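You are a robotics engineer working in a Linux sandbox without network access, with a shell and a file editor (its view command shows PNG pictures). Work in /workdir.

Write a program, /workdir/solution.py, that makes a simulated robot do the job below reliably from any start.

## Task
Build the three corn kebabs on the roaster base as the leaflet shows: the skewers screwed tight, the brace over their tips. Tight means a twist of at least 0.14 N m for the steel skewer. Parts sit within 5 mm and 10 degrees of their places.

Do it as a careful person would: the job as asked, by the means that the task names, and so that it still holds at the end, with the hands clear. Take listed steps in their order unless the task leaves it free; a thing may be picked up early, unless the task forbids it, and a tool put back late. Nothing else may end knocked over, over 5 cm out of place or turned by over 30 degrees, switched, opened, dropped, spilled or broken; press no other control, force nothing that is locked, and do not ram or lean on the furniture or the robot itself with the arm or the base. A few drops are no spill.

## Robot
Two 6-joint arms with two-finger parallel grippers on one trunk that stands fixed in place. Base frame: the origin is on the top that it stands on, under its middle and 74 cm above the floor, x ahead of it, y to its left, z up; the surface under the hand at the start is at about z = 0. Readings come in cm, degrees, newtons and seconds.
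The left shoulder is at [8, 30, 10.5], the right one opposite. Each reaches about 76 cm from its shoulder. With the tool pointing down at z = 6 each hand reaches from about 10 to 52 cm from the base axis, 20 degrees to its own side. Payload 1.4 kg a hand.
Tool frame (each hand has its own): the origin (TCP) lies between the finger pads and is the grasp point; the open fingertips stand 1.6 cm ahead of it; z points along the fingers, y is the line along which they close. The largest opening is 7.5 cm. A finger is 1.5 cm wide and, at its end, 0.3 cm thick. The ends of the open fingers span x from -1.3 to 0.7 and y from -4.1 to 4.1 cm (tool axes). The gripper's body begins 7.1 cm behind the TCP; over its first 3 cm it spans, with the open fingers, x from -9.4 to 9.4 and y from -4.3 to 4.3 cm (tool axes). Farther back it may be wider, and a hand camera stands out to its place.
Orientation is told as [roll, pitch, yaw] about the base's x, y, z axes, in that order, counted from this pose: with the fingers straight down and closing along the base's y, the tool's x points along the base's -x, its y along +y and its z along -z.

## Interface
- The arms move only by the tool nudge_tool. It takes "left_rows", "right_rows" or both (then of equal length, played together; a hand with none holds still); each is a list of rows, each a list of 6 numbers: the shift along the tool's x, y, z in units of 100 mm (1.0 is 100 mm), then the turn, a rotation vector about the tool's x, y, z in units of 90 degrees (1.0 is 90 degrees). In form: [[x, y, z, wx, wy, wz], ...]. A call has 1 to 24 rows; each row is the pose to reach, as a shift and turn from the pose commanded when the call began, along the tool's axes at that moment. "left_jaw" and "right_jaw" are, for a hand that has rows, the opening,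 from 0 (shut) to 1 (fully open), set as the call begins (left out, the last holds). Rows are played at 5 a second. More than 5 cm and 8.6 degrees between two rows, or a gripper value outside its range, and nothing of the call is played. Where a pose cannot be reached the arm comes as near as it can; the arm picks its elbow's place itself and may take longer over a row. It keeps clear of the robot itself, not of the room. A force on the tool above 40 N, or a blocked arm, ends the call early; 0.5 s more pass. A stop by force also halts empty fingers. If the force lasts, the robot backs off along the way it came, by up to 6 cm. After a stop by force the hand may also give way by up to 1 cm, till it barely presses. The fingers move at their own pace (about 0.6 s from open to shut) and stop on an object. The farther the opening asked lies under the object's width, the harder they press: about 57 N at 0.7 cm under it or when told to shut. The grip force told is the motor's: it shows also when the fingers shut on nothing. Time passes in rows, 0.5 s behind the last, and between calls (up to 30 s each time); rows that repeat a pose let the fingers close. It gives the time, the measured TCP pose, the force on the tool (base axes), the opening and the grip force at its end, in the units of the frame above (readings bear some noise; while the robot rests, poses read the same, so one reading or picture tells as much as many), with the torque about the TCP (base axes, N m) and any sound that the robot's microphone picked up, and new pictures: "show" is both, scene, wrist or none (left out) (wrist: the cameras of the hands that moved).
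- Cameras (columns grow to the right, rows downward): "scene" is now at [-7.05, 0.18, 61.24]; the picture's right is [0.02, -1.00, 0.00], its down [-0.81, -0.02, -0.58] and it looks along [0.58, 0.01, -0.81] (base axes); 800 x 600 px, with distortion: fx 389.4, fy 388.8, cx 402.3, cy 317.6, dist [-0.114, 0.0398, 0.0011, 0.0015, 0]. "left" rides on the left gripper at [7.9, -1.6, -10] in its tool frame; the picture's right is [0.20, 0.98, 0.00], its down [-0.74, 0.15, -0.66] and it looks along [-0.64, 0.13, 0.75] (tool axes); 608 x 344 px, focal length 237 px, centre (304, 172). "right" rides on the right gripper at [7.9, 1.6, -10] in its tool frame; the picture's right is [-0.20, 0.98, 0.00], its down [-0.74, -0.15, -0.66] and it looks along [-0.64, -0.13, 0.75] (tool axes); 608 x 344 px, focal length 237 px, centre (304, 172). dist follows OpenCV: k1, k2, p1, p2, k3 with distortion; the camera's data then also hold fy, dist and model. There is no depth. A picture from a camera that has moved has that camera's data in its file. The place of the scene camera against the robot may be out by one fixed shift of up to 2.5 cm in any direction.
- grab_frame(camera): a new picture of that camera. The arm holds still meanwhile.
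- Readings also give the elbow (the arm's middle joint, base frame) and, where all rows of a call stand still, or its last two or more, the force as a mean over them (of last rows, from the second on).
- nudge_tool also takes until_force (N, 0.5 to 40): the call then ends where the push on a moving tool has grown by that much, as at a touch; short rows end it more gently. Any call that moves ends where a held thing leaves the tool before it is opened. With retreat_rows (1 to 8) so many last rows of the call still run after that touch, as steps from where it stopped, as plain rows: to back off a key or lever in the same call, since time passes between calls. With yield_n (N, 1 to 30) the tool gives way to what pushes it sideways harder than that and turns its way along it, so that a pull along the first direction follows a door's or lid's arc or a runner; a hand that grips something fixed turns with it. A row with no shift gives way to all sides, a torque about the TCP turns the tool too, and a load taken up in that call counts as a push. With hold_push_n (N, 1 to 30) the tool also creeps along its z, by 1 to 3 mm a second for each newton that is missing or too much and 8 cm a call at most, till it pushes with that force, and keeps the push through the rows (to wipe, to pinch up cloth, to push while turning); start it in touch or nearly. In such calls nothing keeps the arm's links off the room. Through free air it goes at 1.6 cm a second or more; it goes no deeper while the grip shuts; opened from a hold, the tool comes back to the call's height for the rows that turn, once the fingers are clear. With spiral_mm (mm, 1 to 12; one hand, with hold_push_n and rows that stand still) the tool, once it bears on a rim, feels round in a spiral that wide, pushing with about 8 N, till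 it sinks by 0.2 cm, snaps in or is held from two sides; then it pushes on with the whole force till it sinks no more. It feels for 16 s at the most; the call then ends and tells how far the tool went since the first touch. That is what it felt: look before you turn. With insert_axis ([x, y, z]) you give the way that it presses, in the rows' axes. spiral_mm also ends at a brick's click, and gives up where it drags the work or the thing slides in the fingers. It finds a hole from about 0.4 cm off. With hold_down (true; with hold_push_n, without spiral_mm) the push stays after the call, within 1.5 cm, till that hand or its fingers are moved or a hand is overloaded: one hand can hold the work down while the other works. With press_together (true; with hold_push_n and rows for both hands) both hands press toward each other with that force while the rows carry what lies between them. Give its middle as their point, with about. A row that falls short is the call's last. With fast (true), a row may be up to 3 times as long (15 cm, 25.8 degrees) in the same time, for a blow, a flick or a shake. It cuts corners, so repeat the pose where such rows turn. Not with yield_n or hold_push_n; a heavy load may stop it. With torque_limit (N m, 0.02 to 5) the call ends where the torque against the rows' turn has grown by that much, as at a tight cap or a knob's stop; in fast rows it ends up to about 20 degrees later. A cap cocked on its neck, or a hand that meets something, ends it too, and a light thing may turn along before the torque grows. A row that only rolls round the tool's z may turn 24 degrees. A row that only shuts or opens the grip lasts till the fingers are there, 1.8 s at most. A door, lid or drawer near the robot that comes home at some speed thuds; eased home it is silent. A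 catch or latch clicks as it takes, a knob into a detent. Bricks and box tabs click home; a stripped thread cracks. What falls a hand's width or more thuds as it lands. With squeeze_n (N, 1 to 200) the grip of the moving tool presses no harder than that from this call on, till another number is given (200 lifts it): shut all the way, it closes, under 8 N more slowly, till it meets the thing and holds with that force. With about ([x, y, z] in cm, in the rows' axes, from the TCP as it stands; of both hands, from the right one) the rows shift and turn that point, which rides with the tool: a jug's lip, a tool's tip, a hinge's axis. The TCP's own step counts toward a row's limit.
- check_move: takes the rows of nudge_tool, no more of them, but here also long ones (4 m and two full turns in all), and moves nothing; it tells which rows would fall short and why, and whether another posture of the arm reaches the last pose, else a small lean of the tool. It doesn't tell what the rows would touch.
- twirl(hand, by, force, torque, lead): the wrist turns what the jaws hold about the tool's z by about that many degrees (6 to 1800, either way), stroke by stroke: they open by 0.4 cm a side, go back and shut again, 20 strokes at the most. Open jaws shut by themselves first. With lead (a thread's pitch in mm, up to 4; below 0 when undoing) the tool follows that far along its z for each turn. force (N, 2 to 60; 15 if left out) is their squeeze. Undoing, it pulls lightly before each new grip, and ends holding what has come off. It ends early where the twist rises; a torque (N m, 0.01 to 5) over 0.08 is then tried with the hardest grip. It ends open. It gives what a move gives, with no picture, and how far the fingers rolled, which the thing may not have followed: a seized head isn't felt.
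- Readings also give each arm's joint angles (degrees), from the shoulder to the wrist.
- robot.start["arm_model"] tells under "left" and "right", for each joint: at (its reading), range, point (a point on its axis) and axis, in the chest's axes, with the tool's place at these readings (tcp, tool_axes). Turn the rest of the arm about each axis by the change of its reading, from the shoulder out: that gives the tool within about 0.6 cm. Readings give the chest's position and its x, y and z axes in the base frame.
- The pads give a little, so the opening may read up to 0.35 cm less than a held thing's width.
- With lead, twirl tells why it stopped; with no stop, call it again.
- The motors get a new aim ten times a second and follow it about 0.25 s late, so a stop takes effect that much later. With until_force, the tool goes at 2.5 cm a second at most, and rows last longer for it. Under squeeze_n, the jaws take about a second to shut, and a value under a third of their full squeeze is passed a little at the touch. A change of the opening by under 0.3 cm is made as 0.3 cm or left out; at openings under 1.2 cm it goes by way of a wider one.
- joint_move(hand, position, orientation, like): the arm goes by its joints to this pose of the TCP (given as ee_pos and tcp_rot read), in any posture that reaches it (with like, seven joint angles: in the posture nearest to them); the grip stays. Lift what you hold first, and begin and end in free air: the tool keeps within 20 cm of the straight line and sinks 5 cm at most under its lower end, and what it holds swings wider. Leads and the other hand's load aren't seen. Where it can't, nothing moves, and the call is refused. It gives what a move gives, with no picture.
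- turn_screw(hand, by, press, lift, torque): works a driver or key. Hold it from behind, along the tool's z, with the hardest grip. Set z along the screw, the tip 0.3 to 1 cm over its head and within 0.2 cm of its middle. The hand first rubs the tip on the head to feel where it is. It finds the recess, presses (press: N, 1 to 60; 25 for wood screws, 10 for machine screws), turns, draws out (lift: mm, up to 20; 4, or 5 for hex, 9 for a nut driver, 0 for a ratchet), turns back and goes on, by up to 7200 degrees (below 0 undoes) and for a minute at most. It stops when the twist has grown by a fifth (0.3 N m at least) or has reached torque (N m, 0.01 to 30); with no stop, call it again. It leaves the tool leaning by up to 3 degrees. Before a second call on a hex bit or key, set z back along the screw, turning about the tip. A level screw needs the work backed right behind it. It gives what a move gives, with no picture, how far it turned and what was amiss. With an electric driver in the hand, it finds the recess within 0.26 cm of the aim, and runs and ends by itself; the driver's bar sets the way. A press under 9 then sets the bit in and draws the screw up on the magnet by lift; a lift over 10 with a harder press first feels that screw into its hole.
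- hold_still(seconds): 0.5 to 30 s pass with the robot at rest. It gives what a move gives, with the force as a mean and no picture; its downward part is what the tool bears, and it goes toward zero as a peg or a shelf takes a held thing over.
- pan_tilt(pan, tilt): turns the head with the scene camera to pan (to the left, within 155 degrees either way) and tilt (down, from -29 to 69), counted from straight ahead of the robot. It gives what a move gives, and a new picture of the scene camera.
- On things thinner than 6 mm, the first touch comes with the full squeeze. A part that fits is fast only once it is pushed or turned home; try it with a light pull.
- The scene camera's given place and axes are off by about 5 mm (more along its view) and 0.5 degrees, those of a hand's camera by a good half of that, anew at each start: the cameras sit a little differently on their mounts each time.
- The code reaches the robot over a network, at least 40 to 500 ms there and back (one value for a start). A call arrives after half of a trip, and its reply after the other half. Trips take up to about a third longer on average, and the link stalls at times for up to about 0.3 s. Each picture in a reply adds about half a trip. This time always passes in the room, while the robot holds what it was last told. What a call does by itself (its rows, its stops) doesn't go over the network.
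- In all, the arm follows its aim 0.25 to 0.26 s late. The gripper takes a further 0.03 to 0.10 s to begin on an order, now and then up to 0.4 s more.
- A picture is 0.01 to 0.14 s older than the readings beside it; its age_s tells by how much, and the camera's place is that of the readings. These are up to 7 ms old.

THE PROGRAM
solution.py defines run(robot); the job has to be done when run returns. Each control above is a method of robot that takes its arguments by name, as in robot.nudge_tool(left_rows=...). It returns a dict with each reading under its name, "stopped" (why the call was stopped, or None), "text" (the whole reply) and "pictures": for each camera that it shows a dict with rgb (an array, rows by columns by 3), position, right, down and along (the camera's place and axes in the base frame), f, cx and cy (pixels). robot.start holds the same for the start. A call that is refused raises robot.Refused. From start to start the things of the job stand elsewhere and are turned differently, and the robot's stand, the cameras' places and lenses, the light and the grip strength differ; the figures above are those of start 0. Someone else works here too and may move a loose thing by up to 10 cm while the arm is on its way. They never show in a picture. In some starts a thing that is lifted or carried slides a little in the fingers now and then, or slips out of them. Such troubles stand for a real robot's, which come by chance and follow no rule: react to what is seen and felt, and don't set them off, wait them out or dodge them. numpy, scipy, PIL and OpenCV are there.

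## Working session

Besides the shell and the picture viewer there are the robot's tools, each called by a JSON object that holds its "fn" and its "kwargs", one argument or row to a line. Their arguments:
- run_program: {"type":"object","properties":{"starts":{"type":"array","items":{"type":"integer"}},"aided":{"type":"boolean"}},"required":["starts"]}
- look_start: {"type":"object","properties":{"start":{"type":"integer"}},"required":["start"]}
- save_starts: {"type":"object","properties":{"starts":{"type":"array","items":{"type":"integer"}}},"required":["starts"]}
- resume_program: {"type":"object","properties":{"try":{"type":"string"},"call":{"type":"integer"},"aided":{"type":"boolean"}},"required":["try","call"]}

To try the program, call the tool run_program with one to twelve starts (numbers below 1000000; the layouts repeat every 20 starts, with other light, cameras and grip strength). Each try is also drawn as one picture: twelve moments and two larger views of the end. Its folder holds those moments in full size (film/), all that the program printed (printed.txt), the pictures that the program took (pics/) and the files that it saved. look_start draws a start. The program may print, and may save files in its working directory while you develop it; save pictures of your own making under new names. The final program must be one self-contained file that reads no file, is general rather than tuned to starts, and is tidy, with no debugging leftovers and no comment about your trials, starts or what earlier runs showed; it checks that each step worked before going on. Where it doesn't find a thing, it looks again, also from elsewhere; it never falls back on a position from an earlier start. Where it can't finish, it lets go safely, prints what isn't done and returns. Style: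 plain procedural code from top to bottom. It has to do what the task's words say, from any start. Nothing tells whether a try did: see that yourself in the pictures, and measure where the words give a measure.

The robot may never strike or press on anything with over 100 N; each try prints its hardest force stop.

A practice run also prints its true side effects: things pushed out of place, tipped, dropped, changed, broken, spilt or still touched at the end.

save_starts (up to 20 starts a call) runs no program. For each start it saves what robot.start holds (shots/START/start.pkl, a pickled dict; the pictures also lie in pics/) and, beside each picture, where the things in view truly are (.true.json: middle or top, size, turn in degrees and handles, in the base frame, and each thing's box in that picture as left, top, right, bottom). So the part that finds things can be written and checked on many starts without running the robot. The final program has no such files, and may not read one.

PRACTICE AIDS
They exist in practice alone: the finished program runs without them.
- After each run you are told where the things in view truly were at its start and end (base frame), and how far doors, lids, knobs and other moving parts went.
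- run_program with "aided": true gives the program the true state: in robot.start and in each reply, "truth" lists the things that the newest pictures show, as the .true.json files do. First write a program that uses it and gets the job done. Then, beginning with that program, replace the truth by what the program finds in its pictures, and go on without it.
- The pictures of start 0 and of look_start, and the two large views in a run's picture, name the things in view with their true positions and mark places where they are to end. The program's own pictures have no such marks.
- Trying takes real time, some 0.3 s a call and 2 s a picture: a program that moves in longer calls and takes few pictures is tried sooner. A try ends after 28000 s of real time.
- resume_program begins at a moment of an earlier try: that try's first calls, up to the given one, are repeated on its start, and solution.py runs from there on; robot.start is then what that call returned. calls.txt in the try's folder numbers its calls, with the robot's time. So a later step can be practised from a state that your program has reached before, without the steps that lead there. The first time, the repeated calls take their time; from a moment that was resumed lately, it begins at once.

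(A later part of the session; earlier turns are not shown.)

```bash
cd /workdir && cat src/a_kin.py src/b_view.py src/c_cal.py src/d_move.py
```

```text
"""Builds the three corn kebabs: skewers screwed on, four layers of rounds, the brace on top.

Lengths are in cm, angles in degrees, forces in N. A pose is (point, 3x3 matrix of axes).
"""
import re
from itertools import cycle, islice, product
from types import SimpleNamespace

import cv2
import numpy as np
from scipy import sparse
from scipy.sparse.csgraph import connected_components, dijkstra
from scipy.sparse.linalg import spsolve
from scipy.spatial import ConvexHull, KDTree
from scipy.spatial.distance import cdist
from scipy.spatial.transform import Rotation

HANDS = ("left", "right")
SIDE = {"left": 1, "right": -1}
UP = np.array([0.0, 0.0, 1.0])
TOOL_DOWN = np.diag([-1.0, 1.0, -1.0])
JOINT_LOW = np.array([-148.0, -88, 2, -88, -88, -118])
JOINT_HIGH = np.array([148.0, 118, 175, 88, 88, 118])
FULL_OPEN = 7.5

S = SimpleNamespace()  # what the program knows about the robot and the table


# ---------------------------------------------------------------- geometry and kinematics

def unit(v):
    return v / np.maximum(np.linalg.norm(v, axis=-1, keepdims=True), 1e-9)


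def norm(v):
    return float(np.linalg.norm(v))


def turn(vector):
    """The matrix of a rotation vector."""
    return Rotation.from_rotvec(vector, degrees=True).as_matrix()


def turn_of(matrix):
    return Rotation.from_matrix(matrix).as_rotvec(degrees=True)


def about(axis, angle):
    """The turn about the base's x (0), y (1) or z (2)."""
    c, s = np.cos(np.radians(angle)), np.sin(np.radians(angle))
    i, j = (axis + 1) % 3, (axis + 2) % 3
    m = np.eye(3)
    m[i, i], m[i, j], m[j, i], m[j, j] = c, -s, s, c
    return m


def heading(angle):
    return np.array([np.cos(np.radians(angle)), np.sin(np.radians(angle)), 0.0])


def bearing(v):
    return float(np.degrees(np.arctan2(v[1], v[0])))


def wrap(angle, period=360):
    return (angle + period / 2) % period - period / 2


def tool_axes(yaw, pitch, roll=0.0):
    """The fingers point down, swung by pitch toward the heading yaw; the camera trails."""
    return about(2, yaw) @ about(1, -pitch) @ about(0, roll) @ TOOL_DOWN


def shoulder(hand):
    return np.array([6.0, 30.0 * SIDE[hand], 10.5])


def linkage(hand, q):
    """The shoulder, elbow, wrist pitch joint, wrist and TCP, and the tool's axes."""
    swing = about(2, q[0])
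    first = shoulder(hand) + 2 * swing[:, 0]
    elbow = first + swing @ about(1, q[1]) @ [0, 0, 26.4]
    knuckle = elbow + swing @ about(1, q[1] + q[2] - 90) @ [24.5, 0, 6]
    axes = swing @ about(1, q[1] + q[2] + q[3] - 180)
    wrist = knuckle - 7.4 * axes[:, 2]
    axes = axes @ about(0, q[4]) @ about(2, q[5]) @ TOOL_DOWN
    return np.array([first, elbow, knuckle, wrist, wrist + axes @ [4.4, 0, 16.63]]), axes


def wrist_motor(hand, q):
    """Points inside the motor that sticks out from the wrist."""
    knuckle, wrist = linkage(hand, q)[0][2:4]
    out = about(2, q[0]) @ about(1, q[1] + q[2] + q[3] - 180)[:, 0]
    return np.array([wrist + 5 * out, wrist + 8.5 * out, (knuckle + wrist) / 2 + 6 * out])


def forward(hand, q):
    points, axes = linkage(hand, q)
    return points[4], axes


def inverse(hand, point, axes):
    """The six joint angles for a pose; beyond reach the elbow's angle is out of its range."""
    wrist = point - axes @ [4.4, 0, 16.63] - shoulder(hand)
    swing = bearing(wrist)
    z = about(2, -swing) @ axes[:, 2]
    pitch, side = np.arctan2(-z[0], -z[2]), np.degrees(np.arcsin(np.clip(z[1], -1, 1)))
    rest = (about(2, swing) @ about(1, np.degrees(pitch)) @ about(0, side) @ TOOL_DOWN).T @ axes
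    out, high = norm(wrist[:2]) - 2 + 7.4 * np.sin(pitch), wrist[2] + 7.4 * np.cos(pitch)
    upper, fore, crook = 26.4, np.hypot(24.5, 6), np.arctan2(6, 24.5)
    cosine = (out ** 2 + high ** 2 - upper ** 2 - fore ** 2) / (2 * upper * fore)
    bend = np.arccos(np.clip(cosine, -1, 1))
    lift = np.arctan2(out, high) - np.arctan2(fore * np.sin(bend), upper + fore * np.cos(bend))
    lift, elbow, pitch = np.degrees([lift, bend + crook, pitch])
    return np.array([swing, lift, elbow if cosine < 0.97 else -90.0, pitch + 180 - lift - elbow,
                     side, -bearing(rest[:, 0])])


def joint_error(hand, q, fault):
    """How far the joints truly lie from their readings: fixed offsets, and sag under the weight."""
    points, axes = linkage(hand, q)
    middles = np.vstack([(points[:3] + points[1:4]) / 2, points[3] + 6 * axes[:, 2]])
    weights = np.array([13.0, 10, 4.5, 11])
    load = [weights[j:] @ (middles[j:] - points[j]) @ heading(q[0]) / 100 for j in range(3)]
    load += [weights[3] * 0.06 * (axes[:, 2] @ heading(q[0] + 90)) * -1]
    return fault[:6] + np.r_[0, fault[6:10] * load, 0]


def true_pose(hand, q, fault=None):
    """Where the tool truly is at the joint readings q."""
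    fault = S.fault[hand] if fault is None else fault
    point, axes = forward(hand, q + joint_error(hand, q, fault))
    tilt = turn(fault[13:16])
    return shoulder(hand) + fault[10:13] + tilt @ (point - shoulder(hand)), tilt @ axes


def joints_for(hand, point, axes, fault=None):
    """The joint readings at which the tool truly has this pose."""
    fault = S.fault[hand] if fault is None else fault
    tilt = turn(fault[13:16]).T
    q = inverse(hand, shoulder(hand) + tilt @ (point - shoulder(hand) - fault[10:13]), tilt @ axes)
    return q - joint_error(hand, q, fault)


def joint_room(q):
    return float(min((q - JOINT_LOW).min(), (JOINT_HIGH - q).min()))


# ---------------------------------------------------------------- pictures, and fitting shapes to them

# The right hand's camera and the straight edges of its open gripper, in tool axes.
# The left hand is the mirror image. The first five edges ride with the finger at -y.
CAMERA_EYE = np.array([7.86, 1.63, -10.01])
CAMERA_AXES = turn([-29.499, -36.244, 96.816])
GRIPPER_EDGES = np.array([
    [0.88, -3.90, 0.82, 0.86, -4.32, -1.43], [0.88, -4.41, -1.78, 0.88, -5.74, -4.90],
    [0.84, -5.88, -5.32, 0.84, -5.88, -6.94], [-0.59, -3.72, 1.12, -4.19, -3.72, -3.77],
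    [0.78, -2.62, -6.51, 0.77, -0.68, -6.51], [0.85, 3.92, 0.72, 0.86, 4.29, -1.35],
    [0.84, 4.45, -1.83, 0.88, 5.98, -5.56], [0.84, 6.05, -5.75, 0.86, 6.03, -6.31],
    [-1.02, 3.71, 1.51, -4.97, 3.77, -5.07], [-0.06, 0.24, -7.12, -0.05, 2.78, -7.12]]).reshape(-1, 2, 3)


def box(xs, ys, zs):
    return [[x, y, z] for x in xs for y in ys for z in zs]


# The convex parts of that hand; a finger is given as when it is shut.
FINGER_WAIST = box((-3.6, 0.9), (0, 1.15), (-2.6,))
FINGER_PARTS = [ConvexHull(box((-1.0, 0.9), (0, 0.3), (1.6,)) + FINGER_WAIST),
                ConvexHull(FINGER_WAIST + box((-9.4, 0.9), (0, 2.3), (-5.5, -7.1)))]
BODY_PARTS = [ConvexHull(box((-9.4, 0.9), (-4.3, 4.3), (-6.4, -10.2))),
              ConvexHull(box((-8, -0.8), (-2, 2), (-10, -20)) + box((-6.4, -2.4), (-3.6, 3.6), (-10, -20))),
              ConvexHull(box((6.8, 10), (0.1, 3.3), (-9.1, -12.3))),
              ConvexHull(box((-2,), (-0.2, 0.8), (-11, -12.1)) + box((7,), (1, 2), (-10.8, -11.9)))]


def mirror(hand):
    return np.array([1.0, -SIDE[hand], 1.0])


def camera_on_tool(hand, mount):
    flip = mirror(hand)
    return CAMERA_EYE * flip + mount[:3], turn(mount[3:6]) @ (flip[:, None] * CAMERA_AXES * [flip[1], 1, 1])


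def project(view, points):
    local = (np.asarray(points) - view.eye) @ view.axes
    return local[..., :2] / np.maximum(local[..., 2:], 0.5) * view.f + view.middle


def rays(view, pixels):
    flat = (np.asarray(pixels, float) - view.middle) / view.f
    return unit(np.concatenate([flat, np.ones_like(flat[..., :1])], -1) @ view.axes.T)


def at_height(view, pixels, height):
    ray = rays(view, pixels)
    return view.eye + ray * (height - view.eye[2]) / np.minimum(ray[..., 2:], -1e-3)


def sample(image, pixels):
    """The image's values at an array of pixel places (zero outside)."""
    row = pixels.astype(np.float32).reshape(1, -1, 2)
    values = [cv2.remap(image, row[:, k:k + 30000], None, cv2.INTER_LINEAR) for k in range(0, row.shape[1], 30000)]
    return np.concatenate(values, 1).reshape(pixels.shape[:-1] + image.shape[2:]).astype(np.float32)


def make_view(name, picture, arms):
    """A picture, free of distortion, with the pose of its camera. arms: each hand's joints and opening."""
    rgb, middle = picture["rgb"], np.array([picture["cx"], picture["cy"]]) - 0.5
    frame = np.ones(rgb.shape[:2], np.uint8)
    if picture.get("dist") is not None:
        lens = np.array([[picture["f"], 0, middle[0]], [0, picture["fy"], middle[1]], [0, 0, 1]])
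        plain = np.array([[picture["f"], 0, middle[0]], [0, picture["f"], middle[1]], [0, 0, 1]])
        maps = cv2.initUndistortRectifyMap(lens, np.array(picture["dist"]), None, plain, rgb.shape[1::-1], cv2.CV_32FC1)
        rgb, frame = cv2.remap(rgb, *maps, cv2.INTER_CUBIC), cv2.remap(frame, *maps, cv2.INTER_NEAREST)
    left, _, right = np.linalg.svd(np.array([picture["right"], picture["down"], picture["along"]]).T)
    view = SimpleNamespace(name=name, image=cv2.GaussianBlur(rgb, (0, 0), 0.5), frame=frame, middle=middle, arms=arms,
                           told=(np.array(picture["position"], float), left @ right, picture["f"]))
    place_view(view)
    return view


def camera_pose(view, fault, slack=0.0):
    """The eye, axes and focal length of a view, given the faults of its arm or of the head."""
    eye, axes, f = view.told
    if view.name == "scene":
        return eye + fault[:3], turn(fault[3:6]) @ axes, f
    point, tool = true_pose(view.name, view.arms[view.name][0] + slack, fault)
    eye, axes = camera_on_tool(view.name, fault[16:22])
    return point + tool @ eye, tool @ axes, f * (1 + fault[22])


def hide(view, points):
    """Marks the part of a picture that these points span as covered."""
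    cv2.fillConvexPoly(view.free, cv2.convexHull(np.round(project(view, points)).astype(np.int32)), 0)
    view.fields = {}


def place_view(view, slack=0.0):
    """Works out the camera's pose, and which part of its picture the robot does not cover."""
    view.eye, view.axes, view.f = camera_pose(view, S.fault[view.name], slack)
    view.free = view.frame.copy()
    for hand in HANDS if view.name == "scene" else [view.name]:
        q, width = view.arms[hand]
        view.tool = true_pose(hand, q + slack)
        parts = [(part.points + [0, width / 2, 0]) * [1, side, 1] for part in FINGER_PARTS for side in (1, -1)]
        for part in parts + [part.points for part in BODY_PARTS[:4 if view.name == "scene" else 1]]:
            hide(view, view.tool[0] + (part * mirror(hand)) @ view.tool[1].T)
        if view.name == "scene":
            knots = np.vstack([shoulder(hand) * [1, 1, 0], linkage(hand, q)[0][:4], wrist_motor(hand, q)[1]])
            girth = unit(lattice((1, 1), (1, 1), (1, 1)))
            for ends, radius in zip(zip(knots, knots[1:]), (4.5, 4.2, 3.6, 3.6, 3.2)):
                hide(view, np.vstack([end + radius * girth for end in ends]))
    view.free = cv2.erode(view.free, np.ones((3, 3)))


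def shows(view, points):
    """Whether the points lie in the part of the picture that is not covered."""
    points = np.reshape(points, (-1, 3))
    return (sample(view.free, project(view, points)) > 0.5) & ((points - view.eye) @ view.axes[:, 2] > 3)


def nearest_views(views, point, count=8):
    return sorted([view for view in views if shows(view, point)[0]], key=lambda v: norm(v.eye - point) / v.f)[:count]


def rim(centre, axis, radius, eye, part="all", count=16):
    """Points on a circle: all of it, or the arc that is near to or far from the eye."""
    toward = eye - centre - axis * ((eye - centre) @ axis) + 1e-6
    first = unit(toward)
    limit = np.arccos(min(radius / norm(toward), 0.99))
    if part == "all":
        angles = np.linspace(-np.pi, np.pi, 2 * count, endpoint=False)
    elif part == "near":
        angles = np.linspace(-0.9, 0.9, count) * limit
    else:
        angles = np.pi + np.linspace(-0.95, 0.95, count) * (np.pi - limit)
    return centre + radius * (np.outer(np.cos(angles), first) + np.outer(np.sin(angles), np.cross(axis, first)))


def flanks(foot, axis, radius, low, high, eye, count=6):
    """The two straight outlines of a cylinder."""
    across = unit(np.cross(axis, eye - foot)) * radius
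    line = foot + np.outer(np.linspace(low, high, count), axis)
    return [line + across, line - across]


def outline(view, shape, x):
    """The pixels of a shape's curves, their normals and where each curve ends."""
    curves = [project(view, curve) for curve in shape(x, view)]
    normals = [unit(np.gradient(curve, axis=0)[:, ::-1] * [1, -1]) for curve in curves]
    return np.vstack(curves), np.vstack(normals), np.cumsum([len(curve) for curve in curves])


def nearest_edges(view, shape, x, span):
    """For each point of the outline, the edge of the picture across it, and that edge's weight."""
    pixels, normals, ends = outline(view, shape, x)
    steps = np.arange(-span - 1, span + 1.01, 0.5)
    places = pixels[:, None] + steps[:, None] * normals[:, None]
    profiles = sample(view.image, places)
    slopes = np.split(profiles[:, 2:] - profiles[:, :-2], ends[:-1])
    slopes = np.linalg.norm(np.vstack([cv2.blur(part, (1, 3), borderType=cv2.BORDER_REPLICATE) for part in slopes]), axis=2)
    peaks = (slopes[:, 1:-1] >= slopes[:, 2:]) & (slopes[:, 1:-1] >= slopes[:, :-2])
    best = (peaks * np.sqrt(slopes[:, 1:-1]) * np.exp(-0.5 * (steps[2:-2] / span) ** 2)).argmax(1)
    before, top, after = (slopes[np.arange(len(best)), best + k] for k in range(3))
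    offsets = steps[best + 2] + 0.25 * np.clip((before - after) / (before - 2 * top + after - 1e-6), -2, 2)
    seen = sample(view.free, places).min(1) > 0.99
    return pixels + offsets[:, None] * normals, normals, seen * peaks.any(1) * np.clip((top - 3) / 12, 0, 1), seen


def fit(views, shape, start, spread, spans=(4, 3, 2, 1.5), prior=None):
    """The parameters that lay a shape's curves on the pictures' edges, and the share that then lies on one."""
    x, spread = np.array(start, float), np.array(spread, float)
    prior = x.copy() if prior is None else prior
    loose = np.flatnonzero(spread)
    for span in spans:
        targets, normals, weights, seen = map(np.concatenate, zip(*[nearest_edges(v, shape, x, span) for v in views]))
        trials = np.vstack([x, x + 0.01 * np.diag(spread)[loose]])
        pixels = np.array([np.vstack([project(v, np.vstack(shape(trial, v))) for v in views]) for trial in trials])
        slope = ((pixels[1:] - pixels[0]) * normals).sum(2).T * 100
        gap = ((targets - pixels[0]) * normals).sum(1)
        step = np.zeros(len(loose))
        for _ in range(4):
            weighted = slope.T * weights / (1 + ((gap - slope @ step) * 3 / span) ** 2)
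            step = np.linalg.solve(weighted @ slope + np.eye(len(loose)),
                                   weighted @ gap - (x - prior)[loose] / spread[loose])
        x[loose] += step * spread[loose]
    return x, float((weights * (abs(gap - slope @ step) < 0.8)).sum() / max(seen.sum(), 0.2 * len(seen)))
< truncated lines 330-358 >
...""
    axes = [np.arange(-r[0], r[0] + 1e-6, r[1]) if r else [0.0] for r in ranges]
    return np.stack(np.meshgrid(*axes, indexing="ij"), -1).reshape(-1, len(ranges))


def match(views, shape, x, offsets, blur=1.0):
    """How well the shape lies along edges at each of these small changes of its parameters."""
    x, used, total = np.array(x, float), np.flatnonzero(offsets.any(0)), 0
    for view in views:
        pixels, normals, _ = outline(view, shape, x)
        slope = [project(view, np.vstack(shape(x + 0.01 * np.eye(len(x))[k], view))) - pixels for k in used]
        places = pixels + np.tensordot(offsets[:, used], np.array(slope).reshape(len(used), len(pixels), 2) * 100, 1)
        total = total + along_edges(view, places, normals[:, ::-1] * [1, -1], blur).mean(1)
    return total / len(views)


def search(views, shape, x, offsets, blur=1.0):
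    scores = np.concatenate([match(views, shape, x, part, blur) for part in np.array_split(offsets, len(offsets) // 3000 + 1)])
    return x + offsets[scores.argmax()], float(scores.max())


# ---------------------------------------------------------------- calibration

# How large the faults may be. An arm: joint offsets, sag, place and tilt of its foot,
# shift and turn of its camera, focal length. The head: shift and turn of its camera.
ARM_SPREAD = np.array([0.01, 0.5, 0.5, 3, 2, 3, 0.015, 0.015, 0.1, 0.12] + [2] * 6 + [0.08] * 3 + [0.2] * 3 + [0.002])
HEAD_SPREAD = np.array([1.5] * 3 + [0.7] * 3)
USUAL_FAULT = np.r_[np.zeros(6), 0.04, 0.02, 0.38, 0.75, np.zeros(13)]
JOINT_SLACK = np.array([0.13, 0.08, 0.08, 0.08, 0.08, 0.08])


def find_mount(hand, views):
    """How the camera sits on the hand, from the edges of the open fingers."""
    eye, axes = camera_on_tool(hand, np.zeros(6))
    image = np.median([view.image for view in views], axis=0).astype(np.uint8)
    still = SimpleNamespace(image=image, free=np.ones(image.shape[:2], np.uint8), fields={},
                            eye=eye, axes=axes, f=views[0].told[2], middle=views[0].middle)
    lines = [np.linspace(a, b, 14) for a, b in GRIPPER_EDGES * mirror(hand)]

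    def shape(x, view):
        return [(line - eye - x[:3]) @ turn(x[3:]) + eye for line in lines]

    x, _ = search([still], shape, np.zeros(6), lattice((0.9, 0.06), (0.9, 0.06), (0.9, 0.06), 0, 0, 0), 1.5)
    return fit([still], shape, x, [0.3] * 6)[0]


def feature_tracks(views):
    """Spots that several pictures show: rows of (view, spot, column, row), and the spots' places."""
    sift = cv2.SIFT_create(1200, contrastThreshold=0.015, enable_precise_upscale=True)
    pixels, marks = [], []
    for view in views:
        mask = cv2.erode(view.free, np.ones((15, 15)))
        keys, found = sift.detectAndCompute(cv2.cvtColor(view.image, cv2.COLOR_RGB2GRAY), mask)
        small = [k for k, key in enumerate(keys) if key.size < 12]
        pixels.append(np.array([keys[k].pt for k in small]).reshape(-1, 2))
        marks.append(np.sqrt(found[small] / found[small].sum(1, keepdims=True)) if small else np.zeros((0, 128)))
    first = np.cumsum([0] + [len(p) for p in pixels])
    links = []
    for i, j in zip(*np.tril_indices(len(views), -1)):
        if min(len(marks[i]), len(marks[j])) < 15:
            continue
        gaps = 1 - marks[i] @ marks[j].T
        two = np.partition(gaps, 1, axis=1)
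        partner = gaps.argmin(1)
        own = np.flatnonzero((two[:, 0] < 0.6 * two[:, 1]) & (gaps.argmin(0)[partner] == np.arange(len(gaps))))
        if len(own) < 12:
            continue
        flat = [(pixels[k][chosen] - views[k].middle) / views[k].f for k, chosen in ((i, own), (j, partner[own]))]
        _, agree = cv2.findEssentialMat(*flat, np.eye(3), cv2.RANSAC, 0.999, 0.003)
        if agree is not None and agree.sum() >= 12:
            own = own[agree.ravel() > 0]
            links += zip(first[i] + own, first[j] + partner[own])
    graph = sparse.coo_matrix((np.ones(len(links)), np.array(links, int).reshape(-1, 2).T), shape=(first[-1],) * 2)
    labels = connected_components(graph, directed=False)[1]
    owner = np.repeat(np.arange(len(views)), np.diff(first))
    lines = np.vstack([rays(view, p) for view, p in zip(views, pixels)])
    eyes, pixels = np.array([view.eye for view in views])[owner], np.vstack(pixels)
    rows, spots = [], []
    for label in np.flatnonzero(np.bincount(labels) >= 3):
        track = np.flatnonzero(labels == label)
        across = np.eye(3) - lines[track, :, None] * lines[track, None, :]
        if len(set(owner[track])) < 0.9 * len(track) or np.linalg.eigvalsh(across.mean(0))[0] < 0.005:
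            continue
        spot = np.linalg.solve(across.sum(0), np.einsum("nij,nj->i", across, eyes[track]))
        if norm(spot - [40, 0, 10]) < 65 and (((spot - eyes[track]) * lines[track]).sum(1) > 5).all():
            rows += [(owner[k], len(spots), *pixels[k]) for k in track]
            spots.append(spot)
    return np.array(rows), np.array(spots)


def drift(hand, fault):
    """The mean shift and turn of the true TCP against its readings where the hand usually works,
    in units of their usual size: the arm's readings are zeroed there."""
    offsets = lattice((6, 12), (6, 12), (4, 8))
    places = offsets + [34, 30 * SIDE[hand], 10]
    errors = np.array([true_pose(hand, inverse(hand, place, TOOL_DOWN), fault)[0] - place for place in places])
    return np.r_[errors.mean(0) / 0.07, np.degrees(np.cross(offsets, errors).mean(0)) / 58 / 0.15]


def calibrate(views):
    """Finds the faults of both arms and of the head's camera with which all the pictures agree."""
    for hand in HANDS:
        S.fault[hand][16:22] = find_mount(hand, [view for view in views if view.name == hand])
    for view in views:
        place_view(view)
    rows, spots = feature_tracks(views)
    if len(spots) < 40:
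        return False
    which, spot, count = rows[:, 0].astype(int), rows[:, 1].astype(int), len(rows)
    prior = np.concatenate([S.fault["left"], S.fault["right"], S.fault["scene"], np.zeros(6 * len(views))])
    spread = np.concatenate([ARM_SPREAD, ARM_SPREAD, HEAD_SPREAD, np.tile(JOINT_SLACK, len(views))])
    faults = dict(zip(HANDS + ("scene",), np.split(np.arange(2 * len(ARM_SPREAD) + 6), len(ARM_SPREAD) * np.array([1, 2]))))
    slacks = np.arange(len(prior) - 6 * len(views), len(prior)).reshape(-1, 6)
    x = prior.copy()
    for scale in (20, 10, 6, 4, 3, 2, 1.5, 1, 1, 0.7, 0.5, 0.5, 0.5):
        poses, chain = [], np.zeros((7 * len(views), len(x)))
        for i, view in enumerate(views):
            poses.append(camera_pose(view, x[faults[view.name]], x[slacks[i]]))
            for k in np.r_[faults[view.name], slacks[i]]:
                y = x.copy()
                y[k] += 0.01 * spread[k]
                eye, axes, f = camera_pose(view, y[faults[view.name]], y[slacks[i]])
                change = np.r_[eye - poses[i][0], np.radians(turn_of(axes @ poses[i][1].T)), f - poses[i][2]]
                chain[7 * i:7 * i + 7, k] = 100 * change
        eyes, axes, f = (np.array(part)[which] for part in zip(*poses))
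        reach = spots[spot] - eyes
        local = np.einsum("nij,ni->nj", axes, reach)
        flat = local[:, :2] / local[:, 2:]
        miss = flat * f[:, None] + np.array([view.middle for view in views])[which] - rows[:, 2:]
        weight = 2 / np.sqrt(1 + (miss ** 2).sum(1) / scale ** 2) * (np.linalg.norm(miss, axis=1) < 5 * scale)
        by_spot = np.concatenate([np.tile(np.eye(2), (count, 1, 1)), -flat[..., None]], 2) @ axes.transpose(0, 2, 1)
        by_spot *= (f / local[:, 2])[:, None, None]
        by_view = np.concatenate([-by_spot, np.cross(by_spot, reach[:, None]), flat[..., None]], 2)
        by_view, by_spot = (sparse.bsr_matrix((block * weight[:, None, None], index, np.arange(count + 1)),
                                              shape=(2 * count, block.shape[2] * size)).tocsr()
                            for block, index, size in ((by_view, which, len(views)), (by_spot, spot, len(spots))))
        drifts, by_fault = [drift(hand, x[faults[hand]]) for hand in HANDS], np.zeros((2, 6, len(x)))
        for i, hand in enumerate(HANDS):
            trials = x[faults[hand]] + 0.01 * np.diag(ARM_SPREAD)
            by_fault[i][:, faults[hand]] = 100 * np.transpose([drift(hand, trial) - drifts[i] for trial in trials])
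        whole = sparse.bmat([[by_view @ sparse.csr_matrix(chain), by_spot], [sparse.csr_matrix(np.vstack(by_fault)), None]])
        hold = np.r_[np.ones(len(x)), np.full(spots.size, 0.01)]
        pull = np.r_[(x - prior) / spread, np.zeros(spots.size)]
        step = -spsolve((whole.T @ whole + sparse.diags(hold)).tocsc(),
                        whole.T @ np.r_[(miss * weight[:, None]).ravel(), np.ravel(drifts)] + pull)
        x += step[:len(x)] * spread
        spots += step[len(x):].reshape(-1, 3)
    for name in faults:
        S.fault[name] = x[faults[name]]
    for view, slack in zip(views, slacks):
        place_view(view, x[slack])
    S.spots = spots[np.bincount(spot, np.linalg.norm(miss, axis=1) < 0.7, len(spots)) >= 3]
    note("calibrated", len(S.spots), "spots", np.percentile(np.linalg.norm(miss, axis=1), [50, 75]), "slack", x[slacks[[v.name != "scene" for v in views]]].std(0))  #dev
    return np.median(np.linalg.norm(miss, axis=1)) < 0.8


# ---------------------------------------------------------------- moving

JOINT_LAG = np.array([0.15, 0.33, 0.42, 0.33, 0.3, 0.3])  # how far friction keeps a joint behind its command


class Trouble(Exception):
    """A step did not work."""


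def told_pose(hand):
    axes = Rotation.from_euler("xyz", S.reply[hand + "_tcp_rot"], degrees=True).as_matrix() @ TOOL_DOWN
    return np.array(S.reply[hand + "_ee_pos"]), axes


def joints(hand):
    return inverse(hand, *told_pose(hand))


def pose(hand):
    return true_pose(hand, joints(hand))


def opening(hand):
    return S.reply[hand + "_width"]


def force(hand):
    return np.array(S.reply[hand + "_ft_force"])


def torque(hand):
    return np.array(S.reply[hand + "_wrist_torque"])


def rows_for(hand, path):
    point, axes = forward(hand, S.command[hand])
    poses = [forward(hand, q) for q in path]
    return {hand + "_rows": [np.r_[axes.T @ (p - point) / 10, turn_of(axes.T @ a) / 90].tolist() for p, a in poses]}


def play(hand, path, jaw=None, **options):
    """One call through these joint angles. Tells why it did not get to their end, if it did not."""
    if jaw is not None:
        options[hand + "_jaw"] = float(np.clip(jaw / FULL_OPEN, 0, 1))
    try:
        S.reply = S.robot.nudge_tool(**rows_for(hand, path), **options)
    except S.robot.Refused as refusal:
        S.goal[hand] = S.command[hand]
        raise Trouble(refusal)
    short = "out of reach" in S.reply["text"] or norm(forward(hand, path[-1])[0] - told_pose(hand)[0]) > 3
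    stopped = S.reply["stopped"] or ("it fell short" if short else None)
    S.command[hand] = path[-1]
    if stopped:
        S.command[hand] = S.goal[hand] = joints(hand)
    return stopped


def pace(hand, path, step):
    """A path of joint angles cut anew into rows of even length that ease in and out."""
    poses = [forward(hand, q) for q in path]
    lengths = [max(norm(b[0] - a[0]) / step, norm(turn_of(a[1].T @ b[1])) / min(7, 4 * step), abs(change).max() / 9, 1e-6)
               for a, b, change in zip(poses, poses[1:], np.diff(path, axis=0))]
    done = np.r_[0, np.cumsum(lengths)]
    weights = np.r_[0.5, np.ones(max(int(np.ceil(done[-1] - 1.25)), 0)), 0.5, 0.25] if done[-1] > 0.3 else np.ones(1)
    stops = np.cumsum(weights) / weights.sum() * done[-1]
    return np.array([np.interp(stops, done, column) for column in np.array(path).T]).T


def follow(hand, path, step=3.5, jaw=None, **options):
    """Takes the hand along a path of joint angles that begins at its last goal, leading each joint by its lag."""
    lead, before, rows = S.command[hand] - S.goal[hand], S.goal[hand], []
    for q in pace(hand, [before] + list(path), step):
        lead = lead + (np.sign(q - before) * JOINT_LAG - lead) * np.minimum(abs(q - before) / 0.4, 1)
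        rows, before = rows + [q + lead], q
    S.goal[hand] = np.array(path[-1])
    for first in range(0, len(rows), 24):
        stopped = play(hand, rows[first:first + 24], jaw, **options)
        if stopped:
            return stopped
    return None


def line(hand, start, end):
    """The joint angles along a straight way between two poses."""
    swing = turn_of(start[1].T @ end[1])
    count = int(max(norm(end[0] - start[0]) / 1.5, norm(swing) / 5)) + 1
    return [joints_for(hand, start[0] + (end[0] - start[0]) * k / count, start[1] @ turn(swing * k / count))
            for k in range(1, count + 1)]


def goal(hand):
    return true_pose(hand, S.goal[hand])


def move(hand, point, axes=None, **options):
    """Takes the tool along a straight line to a pose."""
    start = goal(hand)
    path = line(hand, start, (np.array(point, float), start[1] if axes is None else axes))
    if min(joint_room(q) for q in path) < 0:
        raise Trouble(f"the {hand} hand does not reach {np.round(point)}")
    return follow(hand, path, **options)


def settle(hand, within, ahead=np.zeros(3)):
    """Works against the joints' friction until the point ahead of the TCP is at its goal; height counts less."""
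    for _ in range(6):
        (point, axes), (wanted, wanted_axes) = pose(hand), goal(hand)
        if norm((point + axes @ ahead - wanted - wanted_axes @ ahead) * [1, 1, 0.4]) < within:
            return
        error, lag = S.goal[hand] - joints(hand), S.command[hand] - joints(hand)
        lead = np.sign(error) * np.clip(lag * np.sign(error), 0.6 * JOINT_LAG, 1.2)
        play(hand, [S.goal[hand] + np.where(abs(error) < 0.4 * JOINT_LAG, lag, lead)])


def anchor(hand):
    """Rows count from the commanded pose, which no reading tells; this sets it."""
    point, axes = forward(hand, S.goal[hand])
    angles = Rotation.from_matrix(axes @ TOOL_DOWN.T).as_euler("xyz", degrees=True)
    S.reply = S.robot.joint_move(hand=hand, position=point.tolist(), orientation=angles.tolist(),
                                 like=list(S.reply[hand + "_joint angles"]))
    S.command[hand] = S.goal[hand]


def grip(hand, width, squeeze=200, rows=4):
    play(hand, [S.command[hand]] * rows, width, squeeze_n=squeeze)
    return opening(hand)


def look(name):
    picture = S.robot.grab_frame(camera=name)["pictures"][name]
    return make_view(name, picture, {hand: (joints(hand), opening(hand)) for hand in HANDS})


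def begin(robot):
    S.robot, S.reply = robot, robot.start
    S.fault = {"left": USUAL_FAULT.copy(), "right": USUAL_FAULT.copy(), "scene": np.zeros(6)}
    S.command = {hand: joints(hand) for hand in HANDS}
    S.goal = dict(S.command)
    S.held = {hand: None for hand in HANDS}
    S.loose, S.boards, S.fixed = [], [], NOTHING
    S.base, S.stacks = None, [[], [], []]  # the kinds of the parts that are on each stud, from the bottom up
    S.failed, S.chance = [], np.random.default_rng(0)
```

```bash
cd /workdir && cat src/e_shapes.py src/f_find.py
```

```text
# ---------------------------------------------------------------- the parts' shapes
# A part's place is six numbers: the middle of its underside, its lean toward x and y, and its yaw.

BOARD = 1.2
BASE_RADIUS, RIM_TOP, STUD_CIRCLE, BOSS_TOP, STUD_TOP = 9.95, 1.8, 5.2, 1.27, 2.25
SKEWER, NUT_RADIUS, NUT_HEIGHT, ROD = 13.5, 1.29, 1.95, 0.2
PLATE, KNOB_RADIUS, KNOB_LOW, KNOB_TOP = 0.35, 1.2, 2.3, 4.0
ROUNDS = {"corn": (2.3, 2.2), "zucchini": (1.92, 1.8), "sausage": (1.53, 2.0)}  # radius and height
HOLE = 0.32
LAYERS = ("corn", "zucchini", "sausage", "corn")
HEIGHTS = {"skewer": NUT_HEIGHT, "brace": 0, **{kind: height for kind, (_, height) in ROUNDS.items()}}


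def axes_of(x):
    return turn([-x[4], x[3], 0]) @ about(2, x[5])


def axis_of(x):
    angle = np.hypot(x[3], x[4]) / 180
    return np.array([*np.radians(x[3:5]) * np.sinc(angle), np.cos(np.pi * angle)])


def place_of(point, axes):
    x = np.r_[point, unit(axes[:2, 2]) * np.degrees(np.arccos(np.clip(axes[2, 2], -1, 1))), 0]
    return np.r_[x[:5], bearing(axes_of(x).T @ axes[:, 0])]


def arc(radius, first=-180, last=165, count=24):
    return radius * np.array([heading(angle) for angle in np.linspace(first, last, count)])


def cylinder(foot, axis, radius, height, eye, bevel=0.0):
    return [rim(foot + axis * height, axis, radius - bevel, eye, "far"), rim(foot, axis, radius - bevel, eye, "near"),
            *flanks(foot, axis, radius, 0.2, height - 0.2, eye, 4)]


def rod_shape(x, view, low=NUT_HEIGHT + 1.2):
    axis = axis_of(x)
    across, taper = unit(np.cross(axis, view.eye - x[:3])), np.linspace(0.15, 0.9, 4)[:, None]
    tip = [x[:3] + axis * (SKEWER - 0.8 + 0.8 * taper) + side * across * (ROD - 0.15 * taper) for side in (1, -1)]
    return flanks(x[:3], axis, ROD, low, SKEWER - 1, view.eye, 16) + tip


def skewer_shape(x, view):
    top = rim(x[:3] + (NUT_HEIGHT - 0.09) * axis_of(x), axis_of(x), NUT_RADIUS, view.eye, "near")
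    return cylinder(x[:3], axis_of(x), NUT_RADIUS + 0.01, NUT_HEIGHT, view.eye, 0.03) + [top] + rod_shape(x, view)


def studs(x):
    return np.array([x[:3] + STUD_CIRCLE * heading(x[5] + 120 * k) for k in range(3)])


def stack_top(stack):
    return BOSS_TOP + sum(HEIGHTS[kind] for kind in stack)


def seat(kind, k, below):
    """The place of a part on stud k over the given ones. The brace counts as being on any one stud."""
    foot = S.base[:3] if kind == "brace" else studs(S.base)[k]
    return np.r_[foot + stack_top(below) * UP, S.base[3:]]


def built():
    return [SimpleNamespace(kind=kind, x=seat(kind, k, stack[:level]))
            for k, stack in enumerate(S.stacks) for level, kind in enumerate(stack)]


def base_shape(x, view):
    top, eye = x[:3] + RIM_TOP * UP, view.eye
    curves = [rim(top, UP, BASE_RADIUS, eye, "far", 40), rim(top, UP, 9.5, eye, "all", 30)]
    for foot, stack in zip(studs(x), S.stacks):
        if not stack:
            curves += [rim(foot + BOSS_TOP * UP, UP, 1.4, eye, "all", 12), rim(foot + 0.5 * UP, UP, 1.4, eye, "near", 10),
                       rim(foot + STUD_TOP * UP, UP, 0.3, eye, "far", 6), *flanks(foot, UP, 0.3, 1.5, 2.1, eye, 3)]
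        else:
            curves += rod_shape(np.r_[foot + BOSS_TOP * UP, 0, 0, 0], view, stack_top(stack) + 0.5)
    return curves


def round_shape(kind):
    radius, height = ROUNDS[kind]

    def shape(x, view):
        foot, axis = x[:3], axis_of(x)
        if (view.eye - foot) @ axis < height / 2:
            foot, axis = foot + height * axis, -axis
        face = foot + height * axis
        curves = cylinder(foot, axis, radius, height, view.eye, 0.15 if kind == "corn" else 0)
        curves.append(rim(face, axis, HOLE, view.eye, "all", 10))
        return curves if kind == "corn" else curves + [rim(face, axis, radius - 0.04, view.eye, "near")]
    return shape


BRACE_ARM = [arc(1.05, -135, 135, 12) + [STUD_CIRCLE, 0, 0], arc(0.4, -180, 150, 12) + [STUD_CIRCLE, 0, 0],
             np.linspace([1.9, 0.6, 0], [4.1, 0.6, 0], 6), np.linspace([1.9, -0.6, 0], [4.1, -0.6, 0], 6)]
BRACE_PLATE = [curve @ about(2, 120 * k) + PLATE * UP for k in range(3) for curve in BRACE_ARM]


def brace_shape(x, view):
    axes = axes_of(x)
    knob = flanks(x[:3], axes[:, 2], KNOB_RADIUS, KNOB_LOW + 0.2, KNOB_TOP - 0.5, view.eye)
    return [x[:3] + curve @ axes.T for curve in BRACE_PLATE] + knob


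SHAPES = {"skewer": skewer_shape, "brace": brace_shape, **{kind: round_shape(kind) for kind in ROUNDS}}

# ---------------------------------------------------------------- finding the parts

def on_table(points):
    return (points[..., 0] > 5) & (points[..., 0] < 65) & (abs(points[..., 1]) < 72)


def dark_dots(view):
    """The pixels of dark dots as big as a round's hole, with bright all round them."""
    if not hasattr(view, "dots"):
        bright = view.image.max(2).astype(np.float32)
        soft = cv2.GaussianBlur(bright, (0, 0), 1.0 if view.name == "scene" else 1.6)
        low = (soft == cv2.erode(soft, np.ones((5, 5)))) & (bright < 0.7 * cv2.dilate(bright, np.ones((13, 13))) - 5)
        pixels = np.argwhere(low & (view.free > 0))[:, ::-1].astype(float)
        places = at_height(view, pixels, 2.5)
        pixels, places = pixels[on_table(places)], places[on_table(places)]
        star = np.multiply.outer(np.linspace(0.35, 0.9, 6), [heading(a)[:2] for a in range(0, 360, 30)])
        scale = view.f / ((places - view.eye) @ view.axes[:, 2])
        view.dots = pixels
        if len(pixels):
            around = sample(bright, pixels[:, None, None] + scale[:, None, None, None] * star).max(1).min(1)
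            view.dots = pixels[sample(bright, pixels) < 0.68 * around - 5]
    return view.dots


def hole_places(views):
    """Where dark dots of the pictures meet at the height of a round, best first."""
    heights = np.arange(0.3, 4.4, 0.1)
    views = [view for view in views if len(dark_dots(view))]
    if not views:
        return np.zeros((0, 3))
    points = np.vstack([np.stack([at_height(view, view.dots, z) for z in heights], 1) for view in views])
    votes = -0.05 * abs(heights - 2.7)
    for view in views:
        gaps = KDTree(view.dots).query(project(view, points), distance_upper_bound=8)[0]
        votes = votes + np.exp(-0.5 * (gaps / 1.3) ** 2) * (0.5 if view.name == "scene" else 1)
    return peaks(points[np.arange(len(points)), votes.argmax(1)], votes.max(1), 1.2, 1.6, 50)


def peaks(points, scores, apart, least, most):
    """The best points, each some way from the better ones."""
    found = []
    while len(found) < most and scores.max() > least:
        found.append(points[scores.argmax()])
        scores = np.where(np.linalg.norm(points - found[-1], axis=1) < apart, -np.inf, scores)
    return found


def best_turn(views, pivot, curves, turns):
    """With which of the turns about a pivot these curves best lie along edges, and how well."""
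    points, tangents = np.vstack(curves), np.vstack([np.gradient(curve, axis=0) for curve in curves])
    points, tangents = pivot + points @ turns.transpose(0, 2, 1), tangents @ turns.transpose(0, 2, 1)
    scores = lie_along(views, points, tangents, 1.3)
    return turns[scores.argmax()], scores.max()


def has_colour(kind, rgb):
    """Whether these colours are those of the side of such a round."""
    red, green = np.moveaxis(np.log((rgb[..., :2] + 5) / (rgb[..., 1:] + 5)), -1, 0)
    glare = rgb[..., 1] > 235
    if kind == "corn":
        return (red > 0.05 - 0.1 * glare) & (red < 0.36) & (green > 0.5 + 0.5 * red - 0.25 * glare)
    return (red < 0.06) & (green > 0.35) & ~glare if kind == "zucchini" else red > 0.38


def colour_places(views, kind):
    """Where most pictures show the colour of such a round."""
    points = lattice((30, 0.6), (72, 0.6), 0) + [35, 0, 1.7]
    votes, seen = np.zeros(len(points)), np.zeros(len(points))
    for view in views:
        coloured = cv2.blur(has_colour(kind, view.image + np.float32(0)).astype(np.float32), (7, 7))
        visible = shows(view, points)
        votes, seen = votes + visible * sample(coloured, project(view, points)), seen + visible
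    return peaks(points, votes / (seen + 1), 3, 0.3, 12)


def coloured(kind, views, curves):
    """The share of a curve in each picture that has the colour of such a round."""
    hits = np.concatenate([has_colour(kind, sample(view.image, project(view, curve)))[shows(view, curve)]
                           for view, curve in zip(views, curves)])
    return hits.sum() / (len(hits) + 1)


def colour_contrast(views, kind, x):
    """How much more the side of a round at x has its colour than what lies about it."""
    (radius, height), axis = ROUNDS[kind], axis_of(x)
    centre = x[:3] + axis * height / 2
    side = coloured(kind, views, [rim(centre, axis, radius, view.eye, "near")[3:-3] for view in views])
    return side - coloured(kind, views, [rim(centre, unit(view.eye - centre), radius + 1.3, view.eye) for view in views])


def part_at(views, kind, x):
    """Fits a part to the pictures, beginning at the place x. A likeness above 1 tells that it is there."""
    if not views:
        return SimpleNamespace(kind=kind, x=x, merit=0, likeness=0)
    spread = [0.3] * 3 + {"skewer": [2, 2, 0], "brace": [5, 5, 5]}.get(kind, [8, 8, 0])
    x, share = fit(views, SHAPES[kind], x, spread, (3, 2, 1.5, 1.5))
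    if kind not in ROUNDS:
        return SimpleNamespace(kind=kind, x=x, merit=share, likeness=share / 0.5)
    colour = colour_contrast(views, kind, x)
    return SimpleNamespace(kind=kind, x=x, merit=share + colour / 3, likeness=min(share / 0.55, colour / 0.3))


def middle(part):
    return part.x[:3] + axis_of(part.x) * (ROUNDS[part.kind][1] / 2 if part.kind in ROUNDS else 1)


def underside(part):
    radius, height = ROUNDS.get(part.kind, (0, 0))
    axis = axis_of(part.x)
    return part.x[2] + min(0, height * axis[2]) - radius * norm(axis[:2])


def level(part):
    """A round that leans by less than a board's edge would make it lean lies flat."""
    if part.kind in ROUNDS and norm(part.x[3:5]) < 11:
        part.x = np.r_[middle(part) - ROUNDS[part.kind][1] / 2 * UP, 0, 0, 0]
    return part


def add_best(parts, guesses):
    """Adds the best of the guesses, if it is good, rests on the table or a board, and nothing else lies there."""
    guesses = [guess for guess in guesses if guess.likeness > 1 and -0.6 < underside(guess) < BOARD + 0.5]
    if guesses:
        best = max(guesses, key=lambda guess: guess.merit)
        if all(norm(middle(best) - middle(part)) > 2.5 for part in parts + built()):
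            parts.append(level(best))


def find_rounds(views, holes, parts):
    """Most rounds show their hole; those that do not are found by their colour."""
    turns = np.array([axes_of(x) for x in lattice(0, 0, 0, (40, 8), (40, 8), 0)])
    for hole in holes:
        near, guesses = nearest_views(views, hole, 6), []
        for kind, (radius, height) in ROUNDS.items():
            axes, score = best_turn(near, hole, [arc(min(radius, 2.15))], turns)
            if score > 0.2:
                guesses.append(part_at(near, kind, place_of(hole - height * axes[:, 2], axes)))
        add_best(parts, guesses)
    offsets = lattice((1.5, 0.25), (1.5, 0.25), (0.75, 0.25), 0, 0, 0)
    leans = np.c_[np.zeros((23, 3)), np.vstack([np.zeros(3), arc(28, 0, 324, 10), arc(90, 0, 165, 12)])]
    for kind, (radius, height) in ROUNDS.items():
        for point in colour_places(views, kind) if sum(part.kind == kind and part.merit > 0.85 for part in parts) < wanted(kind) else []:
            if all(norm(point - middle(part)) > 3.2 for part in parts):
                near = nearest_views(views, point, 6)
                tries = [search(near, SHAPES[kind], x + np.r_[point - axis_of(x) * height / 2, 0, 0, 0], offsets)
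                         for x in leans]
                add_best(parts, [part_at(near, kind, max(tries, key=lambda found: found[1])[0])])


def find_brace(views, holes, parts):
    """Any hole that is not a round's may be one of the brace's three."""
    turns = np.array([axes_of(x) for x in lattice(0, 0, 0, (16, 8), (16, 8), (178, 4))])
    curves, guesses = [curve - [STUD_CIRCLE, 0, PLATE] for curve in BRACE_PLATE], []
    for hole in [hole for hole in holes if all(norm(hole - middle(part)) > 2 for part in parts)][:16]:
        axes, score = best_turn(nearest_views(views, hole, 6), hole, curves, turns)
        if score > 0.12:
            x = place_of(hole - axes @ [STUD_CIRCLE, 0, PLATE], axes)
            guesses.append(part_at(nearest_views(views, x[:3]), "brace", x))
    add_best(parts, guesses)


def find_skewers(views, parts):
    """Skewers that stand show as upright lines in all pictures."""
    feet = lattice((30, 0.3), (66, 0.3), 0) + [35, 0, 0]
    votes, seen = np.zeros(len(feet)), np.zeros(len(feet))
    for view in views:
        visible = shows(view, feet + 5 * UP)
        if visible.any():
            votes[visible] += lie_along([view], feet[visible, None] + np.outer([4.5, 7, 9.5, 12], UP), UP, 2)
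        seen += visible
    for foot in peaks(feet, votes / (seen + 3), 2, 0.12, 10):
        near = nearest_views(views, foot + 4 * UP)
        x, _ = search(near, rod_shape, np.r_[foot, 0, 0, 0], lattice((0.5, 0.1), (0.5, 0.1), 0, 0, 0, 0))
        add_best(parts, [part_at(near, "skewer", np.r_[x[:2], height, 0, 0, 0]) for height in (0, BOARD)])


def wanted(kind):
    """How many parts of this kind the job still needs."""
    return (1 if kind == "brace" else 3 * ("skewer", *LAYERS).count(kind)) - sum(stack.count(kind) for stack in S.stacks)


def find_parts(views):
    """The loose parts: of all that looks like one, as many of the best as the job still needs."""
    parts, holes = [], hole_places(views)
    find_skewers(views, parts)
    find_rounds(views, holes, parts)
    find_brace(views, holes, parts)
    for known in S.loose:
        add_best(parts, [part_at(nearest_views(views, middle(known), 6), known.kind, known.x)])
    parts.sort(key=lambda part: -part.merit)
    S.cands = parts  #dev
    return [part for kind in SHAPES for part in [part for part in parts if part.kind == kind][:wanted(kind)]]


def find_base(views):
    """The big dark dish, or None."""
    middles, ring = lattice((22, 0.8), (36, 0.8), 0) + [36, 0, RIM_TOP], arc(9.7)
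    scores = lie_along(views, middles[:, None] + ring, np.cross(UP, ring), 2.5)
    guesses = []
    for point in peaks(middles, scores, 4, 0, 3):
        near = nearest_views(views, point, 10)
        x, _ = search(near, lambda x, view: base_shape(x, view)[:2], np.r_[point[:2], np.zeros(4)],
                      lattice((0.8, 0.1), (0.8, 0.1), 0, 0, 0, 0))
        marks = [foot + (np.linspace((stack_top(stack) + 1) * UP, 14.5 * UP, 24) if stack else arc(1.4) + BOSS_TOP * UP)
                 for foot, stack in zip(studs(np.zeros(6)), S.stacks)]
        yaws = np.arange(-60, 60, 1.5) + (0 if S.base is None else S.base[5])
        axes, _ = best_turn(near, x[:3], marks, np.array([about(2, yaw) for yaw in yaws]))
        guesses.append(fit(near, base_shape, place_of(x[:3], axes), [0.3, 0.3, 0.1, 0, 0, 3]))
    x, share = max(guesses, key=lambda guess: guess[1], default=(None, 0))
    S.share = [g[1] for g in guesses]  #dev
    return x if share > 0.3 else None


def find_leaflet(views):
    """Balls that fill the leaflet, which is the steep plane on which most of the spots above the table lie."""
    spots, chance = S.spots[S.spots[:, 2] > 2], np.random.default_rng(0)
    corners = spots[chance.integers(len(spots), size=(500, 3))]
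    normals = unit(np.cross(corners[:, 1] - corners[:, 0], corners[:, 2] - corners[:, 0]))
    on_plane = abs(np.einsum("nij,nj->ni", spots - corners[:, :1], normals)) < 0.3
    spots = spots[on_plane[(on_plane.sum(1) * (abs(abs(normals[:, 2]) - 0.4) < 0.35)).argmax()]]
    normal = np.linalg.svd(spots - spots.mean(0), full_matrices=False)[2][2]
    normal *= np.sign(normal[2])
    across = unit(np.cross(UP, normal))
    slope, spread = np.cross(normal, across), (spots - spots.mean(0)) @ across
    foot = spots.mean(0) - slope * spots[:, 2].mean() / slope[2] + across * (spread.min() + spread.max()) / 2

    def sides(x, view):
        return [foot + (x[0] + side) * across + np.linspace(2 * slope, 28 * slope, 20) for side in (21, -21)]

    x, share = search(views, sides, [0], lattice((5, 0.1)), 1.5)
    S.leaf = x, share, foot + x * across + 15.3 * slope  #dev
    grid = lattice((20, 2), (16, 2), 0) + [x[0], 16, -1.4]
    return balls(foot + grid @ [across, slope, normal], 2.0)


def find_board(views, side):
    """The middle, yaw and half sides of the cutting board on this side of the base."""
    sizes = np.array([13.0, 12.0])
    corners = np.array([[1, 1], [-1, 1], [-1, -1], [1, -1], [1, 1]])

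    def shape(x, view=None):
        points = np.c_[corners * x[3:5], np.zeros(5)] @ about(2, x[2]).T + [x[0], x[1], BOARD]
        return [np.linspace(a, b, 18)[1:-1] for a, b in zip(points, points[1:])]

    middles = lattice((12, 1), (12, 1), 0) + S.base[:3] + [0, 27 * side, 0]
    near, scores = nearest_views(views, middles.mean(0), 10), []
    for yaw in range(-20, 21, 4):
        curves = shape(np.r_[0, 0, yaw, sizes])
        tangents = np.vstack([np.gradient(curve, axis=0) for curve in curves])
        scores.append(lie_along(near, middles[:, None] + np.vstack(curves), tangents, 4))
    yaw, best = np.unravel_index(np.argmax(scores), np.shape(scores))
    x, _ = search(near, shape, np.r_[middles[best, :2], 4 * yaw - 20, sizes], lattice(*[(1, 0.5)] * 2, (3, 1), *[(1, 0.5)] * 2), 2.5)
    x, share = fit(near, shape, x, [0.5, 0.5, 2, 0.3, 0.3], (6, 4, 3, 2))
    S.share = share  #dev
    return x


def map_table(views):
    """Finds all that stands on the table; tells whether the base is among it."""
    S.base = find_base(views)
    if S.base is None:
        return False
    S.loose = find_parts(views)
    S.boards = [find_board(views, side) for side in (1, -1)]
    pins = balls([part.x[:3] for part in S.loose if part.kind == "skewer"], 0.7)
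    known = np.vstack([find_leaflet([view for view in views if view.name == "scene"]), pins])
    spots = S.spots[S.spots[:, 2] > 1.7]
    explained = np.vstack([known, base_balls()] + [balls_of(part) for part in S.loose])
    spots = spots[(cdist(spots, explained[:, :3]) - explained[:, 3]).min(1) > 2]
    S.fixed = np.vstack([known, balls(spots[(cdist(spots, spots) < 4).sum(1) > 3], 1.8)])
    return True
```

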